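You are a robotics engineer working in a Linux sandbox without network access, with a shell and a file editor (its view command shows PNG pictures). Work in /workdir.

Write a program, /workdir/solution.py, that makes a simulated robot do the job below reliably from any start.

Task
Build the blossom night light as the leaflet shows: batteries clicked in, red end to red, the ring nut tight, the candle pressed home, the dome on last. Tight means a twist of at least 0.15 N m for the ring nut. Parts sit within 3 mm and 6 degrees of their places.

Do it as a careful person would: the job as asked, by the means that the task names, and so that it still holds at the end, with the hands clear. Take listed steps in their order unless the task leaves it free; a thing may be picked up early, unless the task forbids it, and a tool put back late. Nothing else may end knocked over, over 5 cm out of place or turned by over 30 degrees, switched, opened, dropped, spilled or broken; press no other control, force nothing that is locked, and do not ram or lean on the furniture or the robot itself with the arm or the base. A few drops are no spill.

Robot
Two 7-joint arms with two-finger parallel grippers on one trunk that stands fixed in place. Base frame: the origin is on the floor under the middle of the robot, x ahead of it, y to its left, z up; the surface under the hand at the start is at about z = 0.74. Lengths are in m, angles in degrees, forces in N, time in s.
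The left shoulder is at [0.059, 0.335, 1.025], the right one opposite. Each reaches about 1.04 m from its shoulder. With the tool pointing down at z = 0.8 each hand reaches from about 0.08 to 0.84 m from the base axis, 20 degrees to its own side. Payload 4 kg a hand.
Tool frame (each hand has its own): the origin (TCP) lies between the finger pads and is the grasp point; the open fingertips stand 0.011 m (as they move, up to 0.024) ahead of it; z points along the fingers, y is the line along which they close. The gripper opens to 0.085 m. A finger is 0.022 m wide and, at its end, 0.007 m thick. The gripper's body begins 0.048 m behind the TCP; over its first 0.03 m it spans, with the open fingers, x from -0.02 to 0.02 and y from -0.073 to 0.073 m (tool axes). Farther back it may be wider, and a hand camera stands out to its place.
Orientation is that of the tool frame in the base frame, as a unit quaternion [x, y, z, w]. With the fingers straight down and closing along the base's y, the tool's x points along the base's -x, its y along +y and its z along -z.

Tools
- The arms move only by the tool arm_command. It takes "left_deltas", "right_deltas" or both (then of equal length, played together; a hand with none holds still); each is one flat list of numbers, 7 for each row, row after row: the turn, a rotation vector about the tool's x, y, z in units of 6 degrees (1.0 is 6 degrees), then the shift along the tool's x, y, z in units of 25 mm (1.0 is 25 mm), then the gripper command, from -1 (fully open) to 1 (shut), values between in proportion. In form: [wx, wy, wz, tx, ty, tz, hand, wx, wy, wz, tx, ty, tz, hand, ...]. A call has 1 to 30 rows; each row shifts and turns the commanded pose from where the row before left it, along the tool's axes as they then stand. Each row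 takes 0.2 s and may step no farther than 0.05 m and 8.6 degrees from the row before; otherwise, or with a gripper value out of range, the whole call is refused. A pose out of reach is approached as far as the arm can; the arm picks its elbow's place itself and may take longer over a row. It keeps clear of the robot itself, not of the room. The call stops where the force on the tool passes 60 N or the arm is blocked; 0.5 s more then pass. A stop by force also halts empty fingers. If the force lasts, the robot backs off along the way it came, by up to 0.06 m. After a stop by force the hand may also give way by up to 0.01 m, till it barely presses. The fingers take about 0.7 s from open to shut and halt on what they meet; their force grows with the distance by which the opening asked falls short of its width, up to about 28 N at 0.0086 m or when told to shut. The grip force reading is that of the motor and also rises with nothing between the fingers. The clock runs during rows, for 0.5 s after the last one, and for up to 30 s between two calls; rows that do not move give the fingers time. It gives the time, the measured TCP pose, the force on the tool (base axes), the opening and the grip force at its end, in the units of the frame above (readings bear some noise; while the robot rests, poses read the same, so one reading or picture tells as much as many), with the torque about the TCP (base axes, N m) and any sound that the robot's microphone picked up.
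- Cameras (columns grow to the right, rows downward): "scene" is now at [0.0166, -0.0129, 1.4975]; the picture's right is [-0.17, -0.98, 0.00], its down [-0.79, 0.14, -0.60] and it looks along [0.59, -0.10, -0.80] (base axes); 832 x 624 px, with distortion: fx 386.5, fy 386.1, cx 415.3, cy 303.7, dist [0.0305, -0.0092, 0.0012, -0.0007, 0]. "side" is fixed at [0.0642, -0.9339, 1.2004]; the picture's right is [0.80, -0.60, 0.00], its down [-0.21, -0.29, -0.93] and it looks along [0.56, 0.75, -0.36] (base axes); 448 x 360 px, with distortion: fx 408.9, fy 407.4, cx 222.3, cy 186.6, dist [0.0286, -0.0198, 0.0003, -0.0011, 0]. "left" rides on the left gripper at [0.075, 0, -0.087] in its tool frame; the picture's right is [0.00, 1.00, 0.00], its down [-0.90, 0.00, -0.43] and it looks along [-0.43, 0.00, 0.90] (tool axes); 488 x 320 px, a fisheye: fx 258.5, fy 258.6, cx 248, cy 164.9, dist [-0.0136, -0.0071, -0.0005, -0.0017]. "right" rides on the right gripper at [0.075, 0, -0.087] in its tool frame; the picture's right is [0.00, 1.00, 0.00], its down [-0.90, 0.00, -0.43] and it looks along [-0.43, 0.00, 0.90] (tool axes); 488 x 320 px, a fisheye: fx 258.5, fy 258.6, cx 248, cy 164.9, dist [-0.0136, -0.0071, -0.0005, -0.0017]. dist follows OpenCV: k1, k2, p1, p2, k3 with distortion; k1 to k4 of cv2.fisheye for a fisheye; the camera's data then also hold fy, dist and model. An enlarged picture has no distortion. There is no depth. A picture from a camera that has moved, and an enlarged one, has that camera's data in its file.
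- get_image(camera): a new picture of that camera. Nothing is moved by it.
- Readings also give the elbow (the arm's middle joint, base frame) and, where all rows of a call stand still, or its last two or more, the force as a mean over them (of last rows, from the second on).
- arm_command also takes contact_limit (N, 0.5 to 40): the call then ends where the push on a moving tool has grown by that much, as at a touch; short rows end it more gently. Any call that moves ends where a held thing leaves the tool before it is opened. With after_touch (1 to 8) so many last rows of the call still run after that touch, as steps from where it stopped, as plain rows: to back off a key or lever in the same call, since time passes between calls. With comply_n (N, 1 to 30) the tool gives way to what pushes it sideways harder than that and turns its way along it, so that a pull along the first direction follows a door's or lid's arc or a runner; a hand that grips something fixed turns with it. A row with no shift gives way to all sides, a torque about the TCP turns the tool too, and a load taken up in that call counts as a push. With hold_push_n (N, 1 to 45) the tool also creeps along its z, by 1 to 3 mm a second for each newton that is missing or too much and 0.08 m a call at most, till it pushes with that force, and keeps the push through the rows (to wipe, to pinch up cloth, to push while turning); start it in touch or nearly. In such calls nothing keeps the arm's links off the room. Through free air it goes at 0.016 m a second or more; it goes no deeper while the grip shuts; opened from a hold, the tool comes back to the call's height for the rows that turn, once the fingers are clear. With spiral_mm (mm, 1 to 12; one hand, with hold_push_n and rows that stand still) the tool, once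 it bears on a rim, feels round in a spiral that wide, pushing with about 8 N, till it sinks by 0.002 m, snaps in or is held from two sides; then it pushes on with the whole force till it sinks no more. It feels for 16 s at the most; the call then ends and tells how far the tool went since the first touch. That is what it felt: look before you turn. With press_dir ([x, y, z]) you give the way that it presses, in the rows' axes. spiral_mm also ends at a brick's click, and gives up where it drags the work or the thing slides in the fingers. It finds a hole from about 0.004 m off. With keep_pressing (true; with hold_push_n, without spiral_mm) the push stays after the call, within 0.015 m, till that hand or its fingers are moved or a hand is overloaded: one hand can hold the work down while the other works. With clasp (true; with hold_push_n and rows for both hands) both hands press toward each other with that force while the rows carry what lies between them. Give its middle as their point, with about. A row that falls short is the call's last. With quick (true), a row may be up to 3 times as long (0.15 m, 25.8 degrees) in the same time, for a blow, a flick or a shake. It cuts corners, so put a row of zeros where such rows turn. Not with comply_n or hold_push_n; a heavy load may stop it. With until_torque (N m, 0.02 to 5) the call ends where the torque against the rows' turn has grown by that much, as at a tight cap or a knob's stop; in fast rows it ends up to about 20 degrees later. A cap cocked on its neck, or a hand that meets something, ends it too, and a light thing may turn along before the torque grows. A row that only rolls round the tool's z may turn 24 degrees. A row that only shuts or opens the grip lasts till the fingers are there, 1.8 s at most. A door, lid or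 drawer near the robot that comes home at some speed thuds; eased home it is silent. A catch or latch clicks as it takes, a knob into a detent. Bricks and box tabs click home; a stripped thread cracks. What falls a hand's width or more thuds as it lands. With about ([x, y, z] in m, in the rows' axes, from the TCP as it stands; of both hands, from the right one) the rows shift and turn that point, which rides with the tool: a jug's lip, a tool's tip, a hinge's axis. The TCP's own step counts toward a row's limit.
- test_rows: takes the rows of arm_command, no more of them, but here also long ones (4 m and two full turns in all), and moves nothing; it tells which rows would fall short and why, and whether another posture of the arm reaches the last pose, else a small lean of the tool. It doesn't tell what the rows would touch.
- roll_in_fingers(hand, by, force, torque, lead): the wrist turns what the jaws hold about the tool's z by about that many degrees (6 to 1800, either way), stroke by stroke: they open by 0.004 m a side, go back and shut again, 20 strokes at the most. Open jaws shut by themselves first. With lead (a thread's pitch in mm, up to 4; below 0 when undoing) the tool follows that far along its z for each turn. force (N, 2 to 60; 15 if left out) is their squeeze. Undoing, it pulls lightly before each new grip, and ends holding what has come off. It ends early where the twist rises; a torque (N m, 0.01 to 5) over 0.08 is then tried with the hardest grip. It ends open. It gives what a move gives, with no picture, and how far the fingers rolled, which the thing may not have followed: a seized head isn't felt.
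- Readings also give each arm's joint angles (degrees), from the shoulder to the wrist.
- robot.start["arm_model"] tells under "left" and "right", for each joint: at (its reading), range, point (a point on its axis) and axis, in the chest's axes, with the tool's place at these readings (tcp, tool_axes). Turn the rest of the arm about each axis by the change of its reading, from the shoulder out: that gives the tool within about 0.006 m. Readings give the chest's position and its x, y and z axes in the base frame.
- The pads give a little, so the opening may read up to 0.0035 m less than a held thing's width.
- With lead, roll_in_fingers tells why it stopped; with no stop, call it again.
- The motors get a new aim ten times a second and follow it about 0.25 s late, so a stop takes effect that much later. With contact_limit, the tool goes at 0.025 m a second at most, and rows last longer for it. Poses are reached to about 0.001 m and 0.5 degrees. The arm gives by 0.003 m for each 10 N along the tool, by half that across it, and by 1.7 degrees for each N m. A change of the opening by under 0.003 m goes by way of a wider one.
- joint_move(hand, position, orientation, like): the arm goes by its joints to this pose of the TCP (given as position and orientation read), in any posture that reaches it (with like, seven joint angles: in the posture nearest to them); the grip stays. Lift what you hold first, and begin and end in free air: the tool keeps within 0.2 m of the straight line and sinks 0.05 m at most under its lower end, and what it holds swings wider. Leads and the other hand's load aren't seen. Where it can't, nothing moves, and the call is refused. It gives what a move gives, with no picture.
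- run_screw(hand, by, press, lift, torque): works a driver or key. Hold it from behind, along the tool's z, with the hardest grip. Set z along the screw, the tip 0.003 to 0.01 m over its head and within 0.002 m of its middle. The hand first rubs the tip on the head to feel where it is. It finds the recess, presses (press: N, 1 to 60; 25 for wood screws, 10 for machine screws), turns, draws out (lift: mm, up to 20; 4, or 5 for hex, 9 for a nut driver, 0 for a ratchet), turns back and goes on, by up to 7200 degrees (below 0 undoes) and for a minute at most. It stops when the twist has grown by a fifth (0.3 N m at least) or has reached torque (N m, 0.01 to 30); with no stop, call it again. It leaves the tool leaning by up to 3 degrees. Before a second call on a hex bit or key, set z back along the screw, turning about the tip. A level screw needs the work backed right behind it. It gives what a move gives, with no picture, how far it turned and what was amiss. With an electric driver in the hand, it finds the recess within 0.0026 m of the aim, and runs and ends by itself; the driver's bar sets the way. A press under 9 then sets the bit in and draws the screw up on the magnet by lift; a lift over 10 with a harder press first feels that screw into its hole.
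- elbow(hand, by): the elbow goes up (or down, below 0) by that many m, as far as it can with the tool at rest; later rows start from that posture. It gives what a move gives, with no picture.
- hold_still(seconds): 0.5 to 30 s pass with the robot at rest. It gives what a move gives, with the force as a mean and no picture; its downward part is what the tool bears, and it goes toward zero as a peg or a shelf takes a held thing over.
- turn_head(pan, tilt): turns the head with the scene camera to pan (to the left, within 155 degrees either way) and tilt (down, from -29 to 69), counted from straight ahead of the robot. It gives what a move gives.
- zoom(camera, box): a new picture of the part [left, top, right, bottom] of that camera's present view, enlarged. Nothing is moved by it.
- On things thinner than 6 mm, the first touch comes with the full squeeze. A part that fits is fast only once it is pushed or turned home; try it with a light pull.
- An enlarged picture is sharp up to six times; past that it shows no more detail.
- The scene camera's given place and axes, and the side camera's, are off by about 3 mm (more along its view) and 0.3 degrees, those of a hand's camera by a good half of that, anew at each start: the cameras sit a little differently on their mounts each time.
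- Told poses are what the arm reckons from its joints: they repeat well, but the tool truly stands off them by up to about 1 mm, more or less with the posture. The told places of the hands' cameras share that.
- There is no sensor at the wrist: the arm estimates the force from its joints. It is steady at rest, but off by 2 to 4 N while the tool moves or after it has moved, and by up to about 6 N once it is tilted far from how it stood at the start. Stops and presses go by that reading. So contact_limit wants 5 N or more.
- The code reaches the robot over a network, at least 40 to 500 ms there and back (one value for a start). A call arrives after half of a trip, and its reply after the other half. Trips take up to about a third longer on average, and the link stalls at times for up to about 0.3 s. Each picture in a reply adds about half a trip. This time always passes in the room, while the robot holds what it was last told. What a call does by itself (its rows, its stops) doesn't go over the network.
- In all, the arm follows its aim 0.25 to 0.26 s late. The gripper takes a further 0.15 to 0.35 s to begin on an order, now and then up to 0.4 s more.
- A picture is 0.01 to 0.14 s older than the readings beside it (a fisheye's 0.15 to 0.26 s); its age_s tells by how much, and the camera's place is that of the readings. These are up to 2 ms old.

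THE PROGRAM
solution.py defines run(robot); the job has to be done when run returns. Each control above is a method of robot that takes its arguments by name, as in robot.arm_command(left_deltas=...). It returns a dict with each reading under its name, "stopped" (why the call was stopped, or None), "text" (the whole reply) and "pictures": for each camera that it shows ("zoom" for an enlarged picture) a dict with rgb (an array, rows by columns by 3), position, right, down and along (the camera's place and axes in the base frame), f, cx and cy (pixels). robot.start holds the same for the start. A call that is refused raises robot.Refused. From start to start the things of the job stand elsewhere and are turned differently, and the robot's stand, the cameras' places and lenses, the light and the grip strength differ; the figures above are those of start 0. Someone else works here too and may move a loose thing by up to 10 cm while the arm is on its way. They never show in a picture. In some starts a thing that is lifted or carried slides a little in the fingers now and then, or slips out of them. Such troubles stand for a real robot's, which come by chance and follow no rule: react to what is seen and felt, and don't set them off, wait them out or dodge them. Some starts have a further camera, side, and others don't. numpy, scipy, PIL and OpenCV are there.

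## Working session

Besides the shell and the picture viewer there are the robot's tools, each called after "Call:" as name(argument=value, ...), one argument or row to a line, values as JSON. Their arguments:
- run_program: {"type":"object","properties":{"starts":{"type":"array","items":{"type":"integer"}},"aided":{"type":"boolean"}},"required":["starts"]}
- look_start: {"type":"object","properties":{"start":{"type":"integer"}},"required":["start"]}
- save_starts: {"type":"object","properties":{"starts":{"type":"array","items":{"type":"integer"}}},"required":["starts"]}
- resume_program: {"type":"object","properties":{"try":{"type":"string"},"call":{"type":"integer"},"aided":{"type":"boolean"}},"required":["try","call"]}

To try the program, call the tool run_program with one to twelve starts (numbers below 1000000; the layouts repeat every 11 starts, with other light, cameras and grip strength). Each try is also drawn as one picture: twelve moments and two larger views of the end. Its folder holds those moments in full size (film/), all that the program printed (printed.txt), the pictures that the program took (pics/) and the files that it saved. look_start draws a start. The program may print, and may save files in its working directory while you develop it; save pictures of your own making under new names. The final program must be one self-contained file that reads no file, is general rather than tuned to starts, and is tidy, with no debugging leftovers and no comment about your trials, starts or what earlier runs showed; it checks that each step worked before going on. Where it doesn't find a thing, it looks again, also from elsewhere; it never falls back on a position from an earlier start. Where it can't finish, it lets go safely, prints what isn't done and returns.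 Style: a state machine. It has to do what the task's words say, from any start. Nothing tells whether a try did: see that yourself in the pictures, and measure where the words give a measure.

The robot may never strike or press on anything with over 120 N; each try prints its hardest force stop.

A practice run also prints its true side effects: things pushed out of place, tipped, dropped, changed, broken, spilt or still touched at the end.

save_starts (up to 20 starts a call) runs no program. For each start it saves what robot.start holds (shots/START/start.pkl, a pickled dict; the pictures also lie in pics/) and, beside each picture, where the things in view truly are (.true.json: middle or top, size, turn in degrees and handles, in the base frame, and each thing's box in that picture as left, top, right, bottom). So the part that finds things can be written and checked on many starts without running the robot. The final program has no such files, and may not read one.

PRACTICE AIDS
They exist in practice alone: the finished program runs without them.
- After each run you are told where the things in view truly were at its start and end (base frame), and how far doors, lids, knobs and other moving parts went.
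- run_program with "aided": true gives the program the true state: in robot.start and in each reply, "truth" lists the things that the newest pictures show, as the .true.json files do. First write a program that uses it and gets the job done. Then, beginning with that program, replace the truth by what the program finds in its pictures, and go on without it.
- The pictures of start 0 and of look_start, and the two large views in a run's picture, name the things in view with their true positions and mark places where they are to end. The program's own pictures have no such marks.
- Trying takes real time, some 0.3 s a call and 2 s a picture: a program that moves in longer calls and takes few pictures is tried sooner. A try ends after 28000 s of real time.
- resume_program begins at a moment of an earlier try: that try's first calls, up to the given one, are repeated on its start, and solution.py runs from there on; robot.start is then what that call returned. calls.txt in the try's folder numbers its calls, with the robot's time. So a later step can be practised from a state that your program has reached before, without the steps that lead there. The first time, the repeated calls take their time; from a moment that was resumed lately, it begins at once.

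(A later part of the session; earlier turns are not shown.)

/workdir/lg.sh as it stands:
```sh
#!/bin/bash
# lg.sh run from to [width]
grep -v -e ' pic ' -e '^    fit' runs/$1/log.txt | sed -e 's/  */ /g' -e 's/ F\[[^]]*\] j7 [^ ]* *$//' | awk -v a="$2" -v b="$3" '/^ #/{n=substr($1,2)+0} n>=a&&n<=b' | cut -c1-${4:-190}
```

Call:
run_program(
  starts=[11,13,15,16,17,18,20,21],
  aided=true,
)

```text
start 11: the program ran to its end; ended at 708 s after 384 calls; force stops 0; side effects: none; picture: runs/018_start11/film.png
truly, at the start (base frame, m): lamp base middle [0.643, -0.197, 0.772], turned -91.0 degrees; deck middle [0.467, -0.4, 0.751], turned 83.0 degrees; leaf pick middle [0.363, 0.161, 0.762], turned -103.0 degrees; blossom pick middle [0.628, 0.257, 0.766], turned 108.0 degrees; leaf pick middle [0.776, 0.053, 0.762], turned -121.0 degrees; blossom pick middle [0.717, 0.017, 0.751], turned -122.0 degrees; leaf pick middle [0.466, -0.228, 0.762], turned 78.0 degrees; blossom pick middle [0.476, -0.149, 0.766], turned -148.0 degrees; leaf pick middle [0.664, 0.086, 0.77], turned -91.0 degrees; blossom pick middle [0.48, 0.257, 0.766], turned 114.0 degrees; dome middle [0.655, -0.491, 0.817], turned -95.0 degrees; battery middle [0.45, -0.065, 0.747], turned -19.0 degrees; battery middle [0.388, 0.077, 0.747], turned -126.0 degrees; ring nut middle [0.729, 0.112, 0.745], turned 120.0 degrees; electric candle middle [0.517, 0.121, 0.791], turned 89.0 degrees; cell rest middle [0.516, 0.031, 0.75], turned -91.0 degrees
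truly, at the end (base frame, m): lamp base middle [0.645, -0.193, 0.772], turned -106.0 degrees; deck middle [0.646, -0.192, 0.781], turned -107.0 degrees; leaf pick middle [0.63, -0.244, 0.792], turned -148.0 degrees; blossom pick middle [0.628, 0.257, 0.766], turned 108.0 degrees; leaf pick middle [0.418, 0.161, 0.762], turned 172.0 degrees; blossom pick middle [0.717, 0.017, 0.751], turned -122.0 degrees; leaf pick middle [0.662, -0.14, 0.792], turned 63.0 degrees; blossom pick middle [0.476, -0.149, 0.766], turned -148.0 degrees; leaf pick middle [0.594, -0.177, 0.792], turned -97.0 degrees; blossom pick middle [0.48, 0.257, 0.766], turned 114.0 degrees; dome middle [0.655, -0.491, 0.817], turned -95.0 degrees; battery middle [0.655, -0.158, 0.762], turned 77.0 degrees; battery middle [0.635, -0.227, 0.762], turned -107.0 degrees; ring nut middle [0.645, -0.193, 0.797], turned 2.0 degrees; electric candle middle [0.644, -0.193, 0.836], turned 60.0 degrees; teal t-shirt middle [0.693, -0.72, 0.772], its own corners (two of the hem, then the upper outer ends) [[0.614, -0.725, 0.741], [0.686, -0.716, 0.741], [0.743, -0.819, 0.741], [0.639, -0.644, 0.741]], the middle of its top edge [0.777, -0.743, 0.745], 20% lying open
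While planting the leaves: the rack is not where it was
While planting the leaves: the rack is not where it was
While planting the leaves: the rack is not where it was
While planting the leaves: the rack is not where it was
While planting the leaves: the rack is not where it was
Not done: planting the leaves, planting the blossoms, checking the picks, setting the dome on.
robot time 708 calls 384 pics 153

start 13: the program ran to its end; ended at 900 s after 463 calls; force stops 0; side effects: none; picture: runs/018_start13/film.png
truly, at the start (base frame, m): lamp base middle [0.575, -0.2, 0.772], turned -90.0 degrees; deck middle [0.54, -0.413, 0.751], turned -85.0 degrees; leaf pick middle [0.814, 0.155, 0.762], turned 165.0 degrees; blossom pick middle [0.597, 0.236, 0.766], turned -19.0 degrees; leaf pick middle [0.718, -0.047, 0.762], turned -176.0 degrees; blossom pick middle [0.473, 0.249, 0.766], turned -138.0 degrees; leaf pick middle [0.421, -0.1, 0.762], turned 155.0 degrees; blossom pick middle [0.326, -0.117, 0.766], turned 74.0 degrees; leaf pick middle [0.736, 0.24, 0.762], turned -8.0 degrees; blossom pick middle [0.564, 0.039, 0.753], turned -167.0 degrees; dome middle [0.719, -0.509, 0.817], turned -80.0 degrees; battery middle [0.42, 0.111, 0.747], turned -24.0 degrees; battery middle [0.425, -0.213, 0.747], turned 38.0 degrees; ring nut middle [0.406, 0.065, 0.745], turned -174.0 degrees; electric candle middle [0.515, 0.135, 0.791], turned 90.0 degrees; cell rest middle [0.515, 0.045, 0.75], turned -90.0 degrees
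truly, at the end (base frame, m): lamp base middle [0.573, -0.209, 0.772], turned -104.0 degrees; deck middle [0.573, -0.208, 0.781], turned -105.0 degrees; leaf pick middle [0.56, -0.26, 0.792], turned 97.0 degrees; blossom pick middle [0.599, -0.252, 0.796], turned 153.0 degrees; leaf pick middle [0.52, -0.195, 0.792], turned -153.0 degrees; blossom pick middle [0.53, -0.234, 0.796], turned -153.0 degrees; leaf pick middle [0.587, -0.156, 0.792], turned 132.0 degrees; blossom pick middle [0.548, -0.165, 0.796], turned -10.0 degrees; leaf pick middle [0.625, -0.222, 0.792], turned -8.0 degrees; blossom pick middle [0.617, -0.183, 0.796], turned 165.0 degrees; dome middle [0.574, -0.209, 0.847], turned -77.0 degrees; battery middle [0.581, -0.174, 0.761], turned 75.0 degrees; battery middle [0.564, -0.244, 0.762], turned -105.0 degrees; ring nut middle [0.573, -0.209, 0.797], turned 123.0 degrees; electric candle middle [0.571, -0.208, 0.836], turned 66.0 degrees; teal t-shirt middle [0.693, -0.721, 0.772], its own corners (two of the hem, then the upper outer ends) [[0.614, -0.725, 0.741], [0.686, -0.717, 0.741], [0.742, -0.819, 0.741], [0.638, -0.644, 0.741]], the middle of its top edge [0.777, -0.743, 0.745], 20% lying open
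While clicking in the batteries: the fingers did not close on the battery
While pressing the candle home: the candle does not snap home
While setting the dome on: the lamp is not where it was
While setting the dome on: the lamp is not where it was
While setting the dome on: the lamp is not where it was
The night light is built.
robot time 900 calls 463 pics 191

start 15: the program ran to its end; ended at 735 s after 414 calls; force stops 0; side effects: none; picture: runs/018_start15/film.png
truly, at the start (base frame, m): lamp base middle [0.575, -0.2, 0.772], turned -90.0 degrees; deck middle [0.449, -0.403, 0.751], turned -171.0 degrees; leaf pick middle [0.779, 0.203, 0.762], turned 18.0 degrees; blossom pick middle [0.755, 0.121, 0.766], turned 43.0 degrees; leaf pick middle [0.616, 0.013, 0.77], turned -90.0 degrees; blossom pick middle [0.595, 0.229, 0.766], turned -61.0 degrees; leaf pick middle [0.437, -0.126, 0.762], turned 162.0 degrees; blossom pick middle [0.719, -0.157, 0.766], turned -148.0 degrees; leaf pick middle [0.702, -0.258, 0.762], turned 81.0 degrees; blossom pick middle [0.416, 0.169, 0.766], turned 49.0 degrees; dome middle [0.682, -0.453, 0.817], turned -98.0 degrees; battery middle [0.409, 0.026, 0.747], turned 15.0 degrees; battery middle [0.847, 0.043, 0.747], turned 108.0 degrees; ring nut middle [0.375, -0.183, 0.745], turned 156.0 degrees; electric candle middle [0.536, 0.141, 0.791], turned 88.0 degrees; cell rest middle [0.533, 0.051, 0.75], turned -92.0 degrees
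truly, at the end (base frame, m): lamp base middle [0.58, -0.196, 0.772], turned -112.0 degrees; deck middle [0.581, -0.197, 0.781], turned -111.0 degrees; leaf pick middle [0.53, -0.177, 0.792], turned -20.0 degrees; blossom pick middle [0.602, -0.243, 0.796], turned -16.0 degrees; leaf pick middle [0.562, -0.247, 0.792], turned -99.0 degrees; blossom pick middle [0.534, -0.216, 0.796], turned -53.0 degrees; leaf pick middle [0.6, -0.146, 0.792], turned 140.0 degrees; blossom pick middle [0.56, -0.15, 0.796], turned -36.0 degrees; leaf pick middle [0.631, -0.216, 0.792], turned 66.0 degrees; blossom pick middle [0.627, -0.176, 0.796], turned -64.0 degrees; dome middle [0.581, -0.196, 0.847], turned -68.0 degrees; battery middle [0.566, -0.229, 0.762], turned -112.0 degrees; battery middle [0.594, -0.163, 0.761], turned -112.0 degrees; ring nut middle [0.58, -0.196, 0.797], turned 91.0 degrees; electric candle middle [0.579, -0.196, 0.835], turned 73.0 degrees; teal t-shirt middle [0.693, -0.72, 0.772], its own corners (two of the hem, then the upper outer ends) [[0.614, -0.725, 0.741], [0.686, -0.716, 0.741], [0.743, -0.819, 0.741], [0.639, -0.644, 0.741]], the middle of its top edge [0.777, -0.743, 0.745], 20% lying open
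The night light is built.
robot time 735 calls 414 pics 152

start 16: the program ran to its end; ended at 551 s after 260 calls; force stops 0; side effects: none; picture: runs/018_start16/film.png
truly, at the start (base frame, m): lamp base middle [0.582, -0.102, 0.772], turned -90.0 degrees; deck middle [0.472, -0.342, 0.751], turned 54.0 degrees; leaf pick middle [0.734, 0.159, 0.762], turned 48.0 degrees; blossom pick middle [0.554, 0.335, 0.766], turned 5.0 degrees; leaf pick middle [0.416, 0.073, 0.762], turned 28.0 degrees; blossom pick middle [0.783, 0.219, 0.766], turned 90.0 degrees; leaf pick middle [0.737, 0.008, 0.762], turned 94.0 degrees; blossom pick middle [0.727, -0.119, 0.766], turned -126.0 degrees; leaf pick middle [0.365, 0.337, 0.762], turned -16.0 degrees; blossom pick middle [0.639, 0.268, 0.751], turned 79.0 degrees; dome middle [0.693, -0.41, 0.817], turned -97.0 degrees; battery middle [0.842, 0.296, 0.747], turned -56.0 degrees; battery middle [0.414, 0.262, 0.747], turned -40.0 degrees; ring nut middle [0.423, 0.185, 0.745], turned -161.0 degrees; electric candle middle [0.515, 0.235, 0.791], turned 90.0 degrees; cell rest middle [0.515, 0.145, 0.75], turned -90.0 degrees
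truly, at the end (base frame, m): lamp base middle [0.594, -0.038, 0.781], turned -103.0 degrees; deck middle [0.479, -0.2, 0.751], turned -99.0 degrees; leaf pick middle [0.734, 0.159, 0.762], turned 48.0 degrees; blossom pick middle [0.554, 0.335, 0.766], turned 5.0 degrees; leaf pick middle [0.416, 0.073, 0.762], turned 28.0 degrees; blossom pick middle [0.783, 0.219, 0.766], turned 90.0 degrees; leaf pick middle [0.737, 0.008, 0.762], turned 94.0 degrees; blossom pick middle [0.727, -0.119, 0.766], turned -126.0 degrees; leaf pick middle [0.365, 0.337, 0.762], turned -16.0 degrees; blossom pick middle [0.639, 0.271, 0.751], turned 84.0 degrees; dome middle [0.693, -0.41, 0.817], turned -97.0 degrees; battery middle [0.602, -0.002, 0.775], turned -102.0 degrees; battery middle [0.586, -0.071, 0.766], turned -103.0 degrees; ring nut middle [0.423, 0.185, 0.745], turned -161.0 degrees; electric candle middle [0.515, 0.235, 0.791], turned 90.0 degrees; teal t-shirt middle [0.693, -0.62, 0.772], its own corners (two of the hem, then the upper outer ends) [[0.614, -0.625, 0.741], [0.686, -0.616, 0.741], [0.743, -0.719, 0.741], [0.638, -0.544, 0.741]], the middle of its top edge [0.777, -0.643, 0.745], 20% lying open
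While clicking in the batteries: the battery does not click in
While clicking in the batteries: the battery does not click in
While setting the deck on the base: the fingers did not close on the deck
While setting the deck on the base: the deck does not go down
While setting the deck on the base: the deck does not go down
While setting the deck on the base: the lamp is not where it was
While setting the deck on the base: the lamp is not where it was
Not done: setting the deck on the base, setting the ring nut on the post, tightening the ring nut, pressing the candle home, planting the leaves, planting the blossoms, checking the picks, setting the dome on.
robot time 551 calls 260 pics 112

start 17: the program ran to its end; ended at 876 s after 467 calls; force stops 0; side effects: none; picture: runs/018_start17/film.png
truly, at the start (base frame, m): lamp base middle [0.617, -0.096, 0.772], turned -91.0 degrees; deck middle [0.537, -0.389, 0.751], turned -72.0 degrees; leaf pick middle [0.638, 0.211, 0.762], turned -135.0 degrees; blossom pick middle [0.767, 0.294, 0.766], turned 146.0 degrees; leaf pick middle [0.481, -0.057, 0.762], turned 13.0 degrees; blossom pick middle [0.751, -0.018, 0.766], turned -31.0 degrees; leaf pick middle [0.777, 0.163, 0.762], turned -85.0 degrees; blossom pick middle [0.843, 0.17, 0.766], turned 39.0 degrees; leaf pick middle [0.695, -0.231, 0.762], turned -49.0 degrees; blossom pick middle [0.423, 0.117, 0.766], turned 147.0 degrees; dome middle [0.737, -0.364, 0.817], turned -87.0 degrees; battery middle [0.54, 0.037, 0.753], turned 64.0 degrees; battery middle [0.584, 0.327, 0.747], turned 105.0 degrees; ring nut middle [0.475, 0.297, 0.745], turned 153.0 degrees; electric candle middle [0.559, 0.226, 0.791], turned 90.0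 degrees; cell rest middle [0.559, 0.136, 0.75], turned -90.0 degrees
truly, at the end (base frame, m): lamp base middle [0.62, -0.091, 0.772], turned -106.0 degrees; deck middle [0.621, -0.091, 0.781], turned -105.0 degrees; leaf pick middle [0.569, -0.077, 0.792], turned -165.0 degrees; blossom pick middle [0.646, -0.134, 0.796], turned -28.0 degrees; leaf pick middle [0.673, -0.105, 0.792], turned -25.0 degrees; blossom pick middle [0.577, -0.116, 0.796], turned -38.0 degrees; leaf pick middle [0.607, -0.144, 0.792], turned -100.0 degrees; blossom pick middle [0.596, -0.048, 0.796], turned 62.0 degrees; leaf pick middle [0.636, -0.039, 0.792], turned -34.0 degrees; blossom pick middle [0.665, -0.066, 0.796], turned 169.0 degrees; dome middle [0.62, -0.092, 0.847], turned -92.0 degrees; battery middle [0.61, -0.126, 0.761], turned -106.0 degrees; battery middle [0.63, -0.057, 0.761], turned -106.0 degrees; ring nut middle [0.62, -0.091, 0.797], turned 123.0 degrees; electric candle middle [0.62, -0.091, 0.835], turned 75.0 degrees; teal t-shirt middle [0.743, -0.62, 0.772], its own corners (two of the hem, then the upper outer ends) [[0.664, -0.625, 0.741], [0.736, -0.616, 0.741], [0.793, -0.719, 0.741], [0.688, -0.544, 0.741]], the middle of its top edge [0.827, -0.643, 0.745], 20% lying open
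While setting the dome on: the dome does not go down
While setting the dome on: the dome does not go down
The night light is built.
robot time 876 calls 467 pics 177

start 18: the program ran to its end; ended at 848 s after 533 calls; force stops 0; side effects: none; picture: runs/018_start18/film.png
truly, at the start (base frame, m): lamp base middle [0.576, -0.187, 0.772], turned -93.0 degrees; deck middle [0.487, -0.429, 0.751], turned 4.0 degrees; leaf pick middle [0.502, 0.204, 0.762], turned 139.0 degrees; blossom pick middle [0.716, -0.055, 0.766], turned -57.0 degrees; leaf pick middle [0.596, 0.261, 0.762], turned 29.0 degrees; blossom pick middle [0.727, -0.212, 0.766], turned -127.0 degrees; leaf pick middle [0.732, -0.346, 0.762], turned 82.0 degrees; blossom pick middle [0.421, 0.017, 0.766], turned -142.0 degrees; leaf pick middle [0.337, 0.148, 0.762], turned -162.0 degrees; blossom pick middle [0.678, 0.194, 0.766], turned 118.0 degrees; dome middle [0.693, -0.513, 0.817], turned -89.0 degrees; battery middle [0.852, 0.066, 0.747], turned -22.0 degrees; battery middle [0.794, 0.085, 0.747], turned -153.0 degrees; ring nut middle [0.403, -0.293, 0.745], turned -176.0 degrees; electric candle middle [0.515, 0.135, 0.791], turned 90.0 degrees; cell rest middle [0.515, 0.045, 0.75], turned -90.0 degrees
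truly, at the end (base frame, m): lamp base middle [0.589, -0.132, 0.772], turned -122.0 degrees; deck middle [0.589, -0.132, 0.781], turned -122.0 degrees; leaf pick middle [0.544, -0.103, 0.792], turned -176.0 degrees; blossom pick middle [0.716, -0.055, 0.766], turned -57.0 degrees; leaf pick middle [0.511, 0.25, 0.762], turned -101.0 degrees; blossom pick middle [0.727, -0.212, 0.766], turned -127.0 degrees; leaf pick middle [0.56, -0.177, 0.792], turned 112.0 degrees; blossom pick middle [0.421, 0.017, 0.766], turned -142.0 degrees; leaf pick middle [0.618, -0.086, 0.792], turned 161.0 degrees; blossom pick middle [0.684, 0.211, 0.751], turned 133.0 degrees; dome middle [0.693, -0.513, 0.817], turned -89.0 degrees; battery middle [0.57, -0.162, 0.761], turned -122.0 degrees; battery middle [0.607, -0.101, 0.761], turned -121.0 degrees; ring nut middle [0.589, -0.132, 0.797], turned 138.0 degrees; electric candle middle [0.588, -0.131, 0.836], turned 72.0 degrees; cell rest middle [0.507, 0.059, 0.75], turned -92.0 degrees
While clicking in the batteries: the battery does not click in
While clicking in the batteries: the battery does not click in
While planting the leaves: the leaf left the fingers
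While planting the leaves: the fingers did not close on the leaf
While planting the leaves: the fingers did not close on the leaf
While planting the leaves: the leaf pick does not find its hole
While planting the leaves: the leaf pick does not find its hole
While clearing the left hand: the left arm did not get where it was sent (out of reach)
Not done: planting the leaves, planting the blossoms, checking the picks, setting the dome on.
robot time 848 calls 533 pics 200

start 20: the program ran to its end; ended at 799 s after 432 calls; force stops 0; side effects: none; picture: runs/018_start20/film.png
truly, at the start (base frame, m): lamp base middle [0.695, -0.136, 0.772], turned -3.0 degrees; deck middle [0.45, -0.207, 0.751], turned 81.0 degrees; leaf pick middle [0.828, 0.128, 0.762], turned -76.0 degrees; blossom pick middle [0.923, 0.203, 0.766], turned 140.0 degrees; leaf pick middle [0.693, 0.289, 0.762], turned -115.0 degrees; blossom pick middle [0.594, 0.331, 0.766], turned 103.0 degrees; leaf pick middle [0.433, 0.192, 0.762], turned 150.0 degrees; blossom pick middle [0.44, 0.087, 0.766], turned 96.0 degrees; leaf pick middle [0.785, 0.192, 0.762], turned 116.0 degrees; blossom pick middle [0.461, -0.062, 0.766], turned -83.0 degrees; dome middle [0.65, -0.461, 0.817], turned 0.0 degrees; battery middle [0.578, 0.09, 0.753], turned -163.0 degrees; battery middle [0.607, 0.252, 0.747], turned -116.0 degrees; ring nut middle [0.556, -0.079, 0.745], turned -162.0 degrees; electric candle middle [0.584, 0.184, 0.791], turned 84.0 degrees; cell rest middle [0.575, 0.094, 0.75], turned -96.0 degrees
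truly, at the end (base frame, m): lamp base middle [0.698, -0.128, 0.772], turned -12.0 degrees; deck middle [0.698, -0.128, 0.781], turned -13.0 degrees; leaf pick middle [0.71, -0.075, 0.792], turned -99.0 degrees; blossom pick middle [0.923, 0.203, 0.766], turned 140.0 degrees; leaf pick middle [0.646, -0.116, 0.792], turned 133.0 degrees; blossom pick middle [0.725, -0.171, 0.796], turned -153.0 degrees; leaf pick middle [0.685, -0.181, 0.792], turned 120.0 degrees; blossom pick middle [0.656, -0.154, 0.796], turned 155.0 degrees; leaf pick middle [0.751, -0.14, 0.792], turned 123.0 degrees; blossom pick middle [0.671, -0.085, 0.796], turned 171.0 degrees; dome middle [0.65, -0.461, 0.817], turned 0.0 degrees; battery middle [0.662, -0.12, 0.762], turned -12.0 degrees; battery middle [0.733, -0.136, 0.761], turned -13.0 degrees; ring nut middle [0.698, -0.128, 0.797], turned 160.0 degrees; electric candle middle [0.697, -0.129, 0.835], turned 69.0 degrees; teal t-shirt middle [0.743, -0.671, 0.772], its own corners (two of the hem, then the upper outer ends) [[0.664, -0.675, 0.741], [0.736, -0.667, 0.741], [0.792, -0.769, 0.741], [0.688, -0.594, 0.741]], the middle of its top edge [0.827, -0.693, 0.745], 20% lying open
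While planting the blossoms: no hand can get at the part
While planting the blossoms: no hand can get at the part
While planting the blossoms: no hand can get at the part
While planting the blossoms: no hand can get at the part
While planting the blossoms: no hand can get at the part
Not done: planting the blossoms, checking the picks, setting the dome on.
robot time 762 calls 432 pics 175

start 21: the program ran to its end; ended at 852 s after 464 calls; force stops 0; side effects: none; picture: runs/018_start21/film.png
truly, at the start (base frame, m): lamp base middle [0.593, -0.13, 0.772], turned -88.0 degrees; deck middle [0.451, -0.379, 0.751], turned 154.0 degrees; leaf pick middle [0.668, 0.331, 0.762], turned -4.0 degrees; blossom pick middle [0.522, 0.298, 0.766], turned 83.0 degrees; leaf pick middle [0.713, 0.262, 0.749], turned 118.0 degrees; blossom pick middle [0.731, -0.07, 0.766], turned 11.0 degrees; leaf pick middle [0.668, -0.288, 0.762], turned 67.0 degrees; blossom pick middle [0.603, -0.266, 0.766], turned 86.0 degrees; leaf pick middle [0.426, 0.225, 0.762], turned -155.0 degrees; blossom pick middle [0.607, 0.154, 0.774], turned -91.0 degrees; dome middle [0.766, -0.413, 0.817], turned -93.0 degrees; battery middle [0.763, 0.331, 0.747], turned 136.0 degrees; battery middle [0.883, 0.237, 0.747], turned 35.0 degrees; ring nut middle [0.395, 0.087, 0.745], turned -66.0 degrees; electric candle middle [0.515, 0.235, 0.791], turned 90.0 degrees; cell rest middle [0.515, 0.145, 0.75], turned -90.0 degrees
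truly, at the end (base frame, m): lamp base middle [0.594, -0.127, 0.772], turned -101.0 degrees; deck middle [0.595, -0.127, 0.781], turned -103.0 degrees; leaf pick middle [0.542, -0.116, 0.792], turned -41.0 degrees; blossom pick middle [0.621, -0.17, 0.796], turned -120.0 degrees; leaf pick middle [0.647, -0.139, 0.792], turned -119.0 degrees; blossom pick middle [0.552, -0.154, 0.796], turned 10.0 degrees; leaf pick middle [0.607, -0.074, 0.792], turned 89.0 degrees; blossom pick middle [0.568, -0.084, 0.796], turned 131.0 degrees; leaf pick middle [0.583, -0.18, 0.792], turned 175.0 degrees; blossom pick middle [0.638, -0.1, 0.796], turned -156.0 degrees; dome middle [0.595, -0.126, 0.847], turned -86.0 degrees; battery middle [0.601, -0.092, 0.761], turned -101.0 degrees; battery middle [0.587, -0.163, 0.762], turned -102.0 degrees; ring nut middle [0.594, -0.127, 0.797], turned -117.0 degrees; electric candle middle [0.594, -0.127, 0.835], turned 76.0 degrees; teal t-shirt middle [0.693, -0.62, 0.772], its own corners (two of the hem, then the upper outer ends) [[0.614, -0.625, 0.741], [0.686, -0.616, 0.741], [0.743, -0.719, 0.741], [0.638, -0.544, 0.741]], the middle of its top edge [0.777, -0.643, 0.745], 20% lying open
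While setting the dome on: the lamp is not where it was
While setting the dome on: the lamp is not where it was
The night light is built.
robot time 851 calls 464 pics 183
```

```bash
cd /workdir; cat > pl.sh <<'E'
#!/bin/bash
# pl.sh run from to : compact
./lg.sh $1 $2 $3 400 | grep -E "^(===|!!!|plan|NO|measure|load|sits|lamp|sight|glance)|cont|hold|heard|stopped|reach${5:+|$5}" | sed -E -e 's/stopped in row ([0-9]+) \([a-z]+ hand\): /S\1 /' -e 's/the force on the tool changed.*/touch/' -e 's/STOP/S/' -e 's/^lamp [0-9]s base \[([^]]*) 772.0\] (y[^ ]*) t0.0 h0 ERR (\[[^ ]* [^ ]*) [^]]*\] true (y[^ ]*) t([0-9]*) \|( deck.* (ERR[^]]*\]) true (y[^ ]*).*)?/lamp \1 \2 E\3] \4 t\5/' -e 's/ j7 [^ ]*//' -e 's/^load (True|False) ([a-z]*) \[[^]]*\] y[^ ]* (t[^ ]*) h[^ ]* (ERR \[[^]]*\]) true y[^ ]*/load \1 \3 \4/' -e 's/^load True/load/' -e 's/it sank and bears again, or is held from two sides/sank/' -e 's/; the commanded.*//' | cut -c1-${4:-150}
E
./pl.sh 018_start16 31 150 170 | awk '/fit_deck/{exit} {print}'
```

```text
measure 0s battery [413.2 263.2 747.2] y49.1 t90.0 h49 ERR [-0.8 1.2 0.2] true y-40 t0
plan battery [413 263 747] t90 right c2.9 w14 take f49 l0 -> lamp ('battery', 1) f0 l12 0s
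 #37 81s r2 [413.8 263.3 767.4] f49 l0 op27.9 F[-0 0 2] cont8 
load t90.0 ERR [0.8 1.1 0.2] t1 in [-0.0 0.0 20.2] [57.3 0.0] TRUEin [-1.3 0.1 20.4]
lamp 581.5 -100.4 y-89.8 E[-0.5 1.6] y-90 t0 
load t88.2 ERR [0.5 0.6 0.2] t13 in [-0.4 -0.5 19.4] [57.3 0.0] TRUEin [-0.8 0.1 19.5]
 #44 94s r3 [583.1 -140.7 796.3] f1 l12 op14.1 F[-1 1 2] cont10 
 #45 97s r7 [582.9 -141.2 780.6] f0 l12 op14.1 F[-0 1 3] cont12 heard: snap
lamp 581.3 -100.4 y-89.2 E[0.3 1.6] y-90 t0 
=== fit_battery at 100s call 48
plan battery [841 296 747] t90 left c4.7 w14 take f33 l12 -> lamp ('battery', 0) f2 l14 0s
measure 0s battery [842.2 296.5 747.2] y33.4 t90.0 h33 ERR [0.2 0.5 0.2] true y-56 t0
plan battery [842 296 747] t90 left c4.9 w14 take f35 l12 -> lamp ('battery', 0) f2 l14 0s
 #56 119s l2 [843.6 301.4 769.5] f34 l12 op22.5 F[1 -0 0] cont8 
load t90.0 ERR [-0.3 0.5 0.2] t4 in [-7.6 -0.2 22.2] [56.8 -0.3] TRUEin [-7.6 0.4 22.5]
lamp 581.4 -101.4 y-90.2 E[0.4 0.6] y-90 t0 
load t89.3 ERR [0.1 -0.4 -0.1] t1 in [-7.9 -0.4 23.1] [56.8 -0.3] TRUEin [-7.9 -0.7 22.9]
 #64 132s l3 [586.3 -60.4 799.8] f1 l14 op14.5 F[1 -2 0] cont10 
 #65 135s l6 [586.3 -61.3 785.3] f1 l14 op14.5 F[0 -1 0] cont12 S6 touch
 #66 142s l2 [590.7 -55.0 785.3] f1 l14 op14.1 F[-4 3 10] hold18 spir3 
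 #67 145s l8 [590.8 -55.1 785.1] f1 l14 op14.1 F[-10 7 24] hold24 
lamp 583.5 -87.9 y-91.7 E[-0.5 0.1] y-92 t0 
load t89.6 ERR [-0.6 -0.5 -1.3] t7 in [-8.4 -0.6 23.4] [56.9 -0.3] TRUEin [-7.6 -0.9 22.1]
 #72 152s l3 [588.9 -47.7 799.8] f-0 l14 op14.1 F[2 -1 -0] cont10 
 #73 155s l6 [589.5 -48.2 785.6] f-1 l14 op14.1 F[1 -2 1] cont12 S6 touch
 #74 164s l2 [595.6 -40.0 785.2] f-2 l14 op14.1 F[-5 -0 10] hold18 spir3 
 #75 166s l8 [595.6 -40.0 785.0] f-2 l14 op14.1 F[-11 3 25] hold24 
lamp 590.0 -68.8 y-94.8 E[-1.0 2.2] y-96 t6 
load t90.0 ERR [-0.1 0.2 -1.4] t9 in [-8.4 -0.6 23.4] [56.9 -0.3] TRUEin [-8.1 -0.1 22.0]
 #80 174s l3 [599.4 -29.6 800.4] f-3 l14 op14.1 F[2 -2 -1] cont10 
 #81 176s l6 [599.4 -30.0 797.1] f-3 l14 op14.1 F[-0 -2 0] cont12 S4 touch
!!! Hitch('the battery does not click in')
=== recover at 177s call 82
=== fit_battery at 187s call 91
lamp 588.6 -63.0 y-95.7 E[-1.4 1.0] y-97 t6 
load t89.9 ERR [-0.6 0.1 -1.6] t9 in [-8.4 -0.6 23.4] [56.9 -0.3] TRUEin [-7.6 -0.3 21.9]
 #96 208s l3 [598.6 -23.5 801.1] f-5 l14 op14.1 F[2 -2 1] cont10 
 #97 209s l7 [598.2 -23.2 797.6] f-5 l14 op14.1 F[1 -1 2] cont12 S5 touch
lamp 587.2 -54.4 y-97.0 E[-1.8 1.6] y-98 t7 
load t89.6 ERR [-1.2 0.1 -1.4] t9 in [-8.6 -0.6 23.6] [57.0 -0.3] TRUEin [-7.2 -0.3 22.4]
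 #102 217s l3 [597.3 -15.8 803.5] f-6 l14 op14.1 F[2 -2 4] cont10 
 #103 219s l7 [598.2 -15.1 798.5] f-6 l14 op14.1 F[3 -2 0] cont12 S5 touch
lamp 586.2 -47.5 y-98.1 E[-1.8 1.5] y-100 t7 
load t96.2 ERR [-1.1 -0.3 -2.4] t15 in [-8.7 -0.4 23.4] [56.0 -0.2] TRUEin [-7.4 -0.3 21.1]
 #108 226s l3 [596.5 -8.4 801.7] f-6 l17 op14.1 F[1 -3 2] cont10 
 #109 228s l7 [596.6 -8.2 798.0] f-6 l18 op14.1 F[2 -2 0] cont12 S5 touch
!!! Hitch('the battery does not click in')
=== recover at 231s call 110
 #121 258s l2 [367.1 124.4 790.2] f-34 l0 op14.1 F[1 -0 0] cont10 
 #122 259s l5 [366.1 124.9 774.2] f-34 l0 op14.1 F[-0 0 4] cont6 
=== fit_battery at 270s call 131
plan battery [359 130 747] t90 left c2.8 w14 take f-34 l0 -> lamp ('battery', 0) f-15 l12 0s
measure 0s battery [359.1 130.2 747.2] y-34.5 t90.0 h-34 ERR [0.1 0.2 0.2] true y-124 t22
plan battery [359 130 747] t90 left c3.7 w14 take f-34 l0 -> lamp ('battery', 0) f-15 l12 0s
 #137 291s l2 [358.5 130.6 768.1] f-34 l0 op27.9 F[0 -1 -0] cont8 
load t89.9 ERR [-0.0 0.4 0.2] t25 in [0.1 -0.0 20.9] [57.3 -0.0] TRUEin [0.4 0.3 21.1]
lamp 585.0 -40.8 y-98.9 E[-2.0 1.2] y-101 t7 
load t89.1 ERR [-0.0 0.3 -1.0] t13 in [0.2 -0.4 22.4] [57.3 -0.0] TRUEin [0.4 0.1 21.5]
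 #144 303s l3 [592.2 -1.6 800.9] f-9 l12 op14.1 F[2 -0 3] cont10 
 #145 305s l7 [592.7 -1.2 795.3] f-9 l12 op14.1 F[2 -1 1] cont12 heard: snap
lamp 583.1 -37.8 y-98.8 E[-1.9 2.2] y-100 t7 
=== fit_battery at 309s call 148
```

```bash
cd /workdir && ls && wc -l src/*
```

```text
build.py
cases.py
col.py
dev.py
e1.py
e2.py
e3.py
e4.py
e5.py
e6.py
e_edit1.py
e_edit2.py
e_edit3.py
e_edit4.py
e_edit5.py
e_edit6.py
e_edit7.py
lay.py
lg.sh
lib.py
mont.py
mos.py
ov.py
pic.py
pics
pl.sh
runs
shots
solution.py
src
start0
sub.py
t1.py
t_b.py
t_col.py
t_held.py
t_hs.py
t_lamp.py
t_load.py
t_map.py
t_plan.py
t_rim.py
t_shape.py
t_show.py
t_sur.py
t_sur2.py
t_x.py
v
  112 src/a_geom.py
   88 src/b_shapes.py
  237 src/c_vision.py
  240 src/d_find.py
  130 src/e_room.py
  277 src/f_robot.py
  173 src/g_plan.py
  293 src/h_bench.py
  452 src/i_job.py
 2002 total
```

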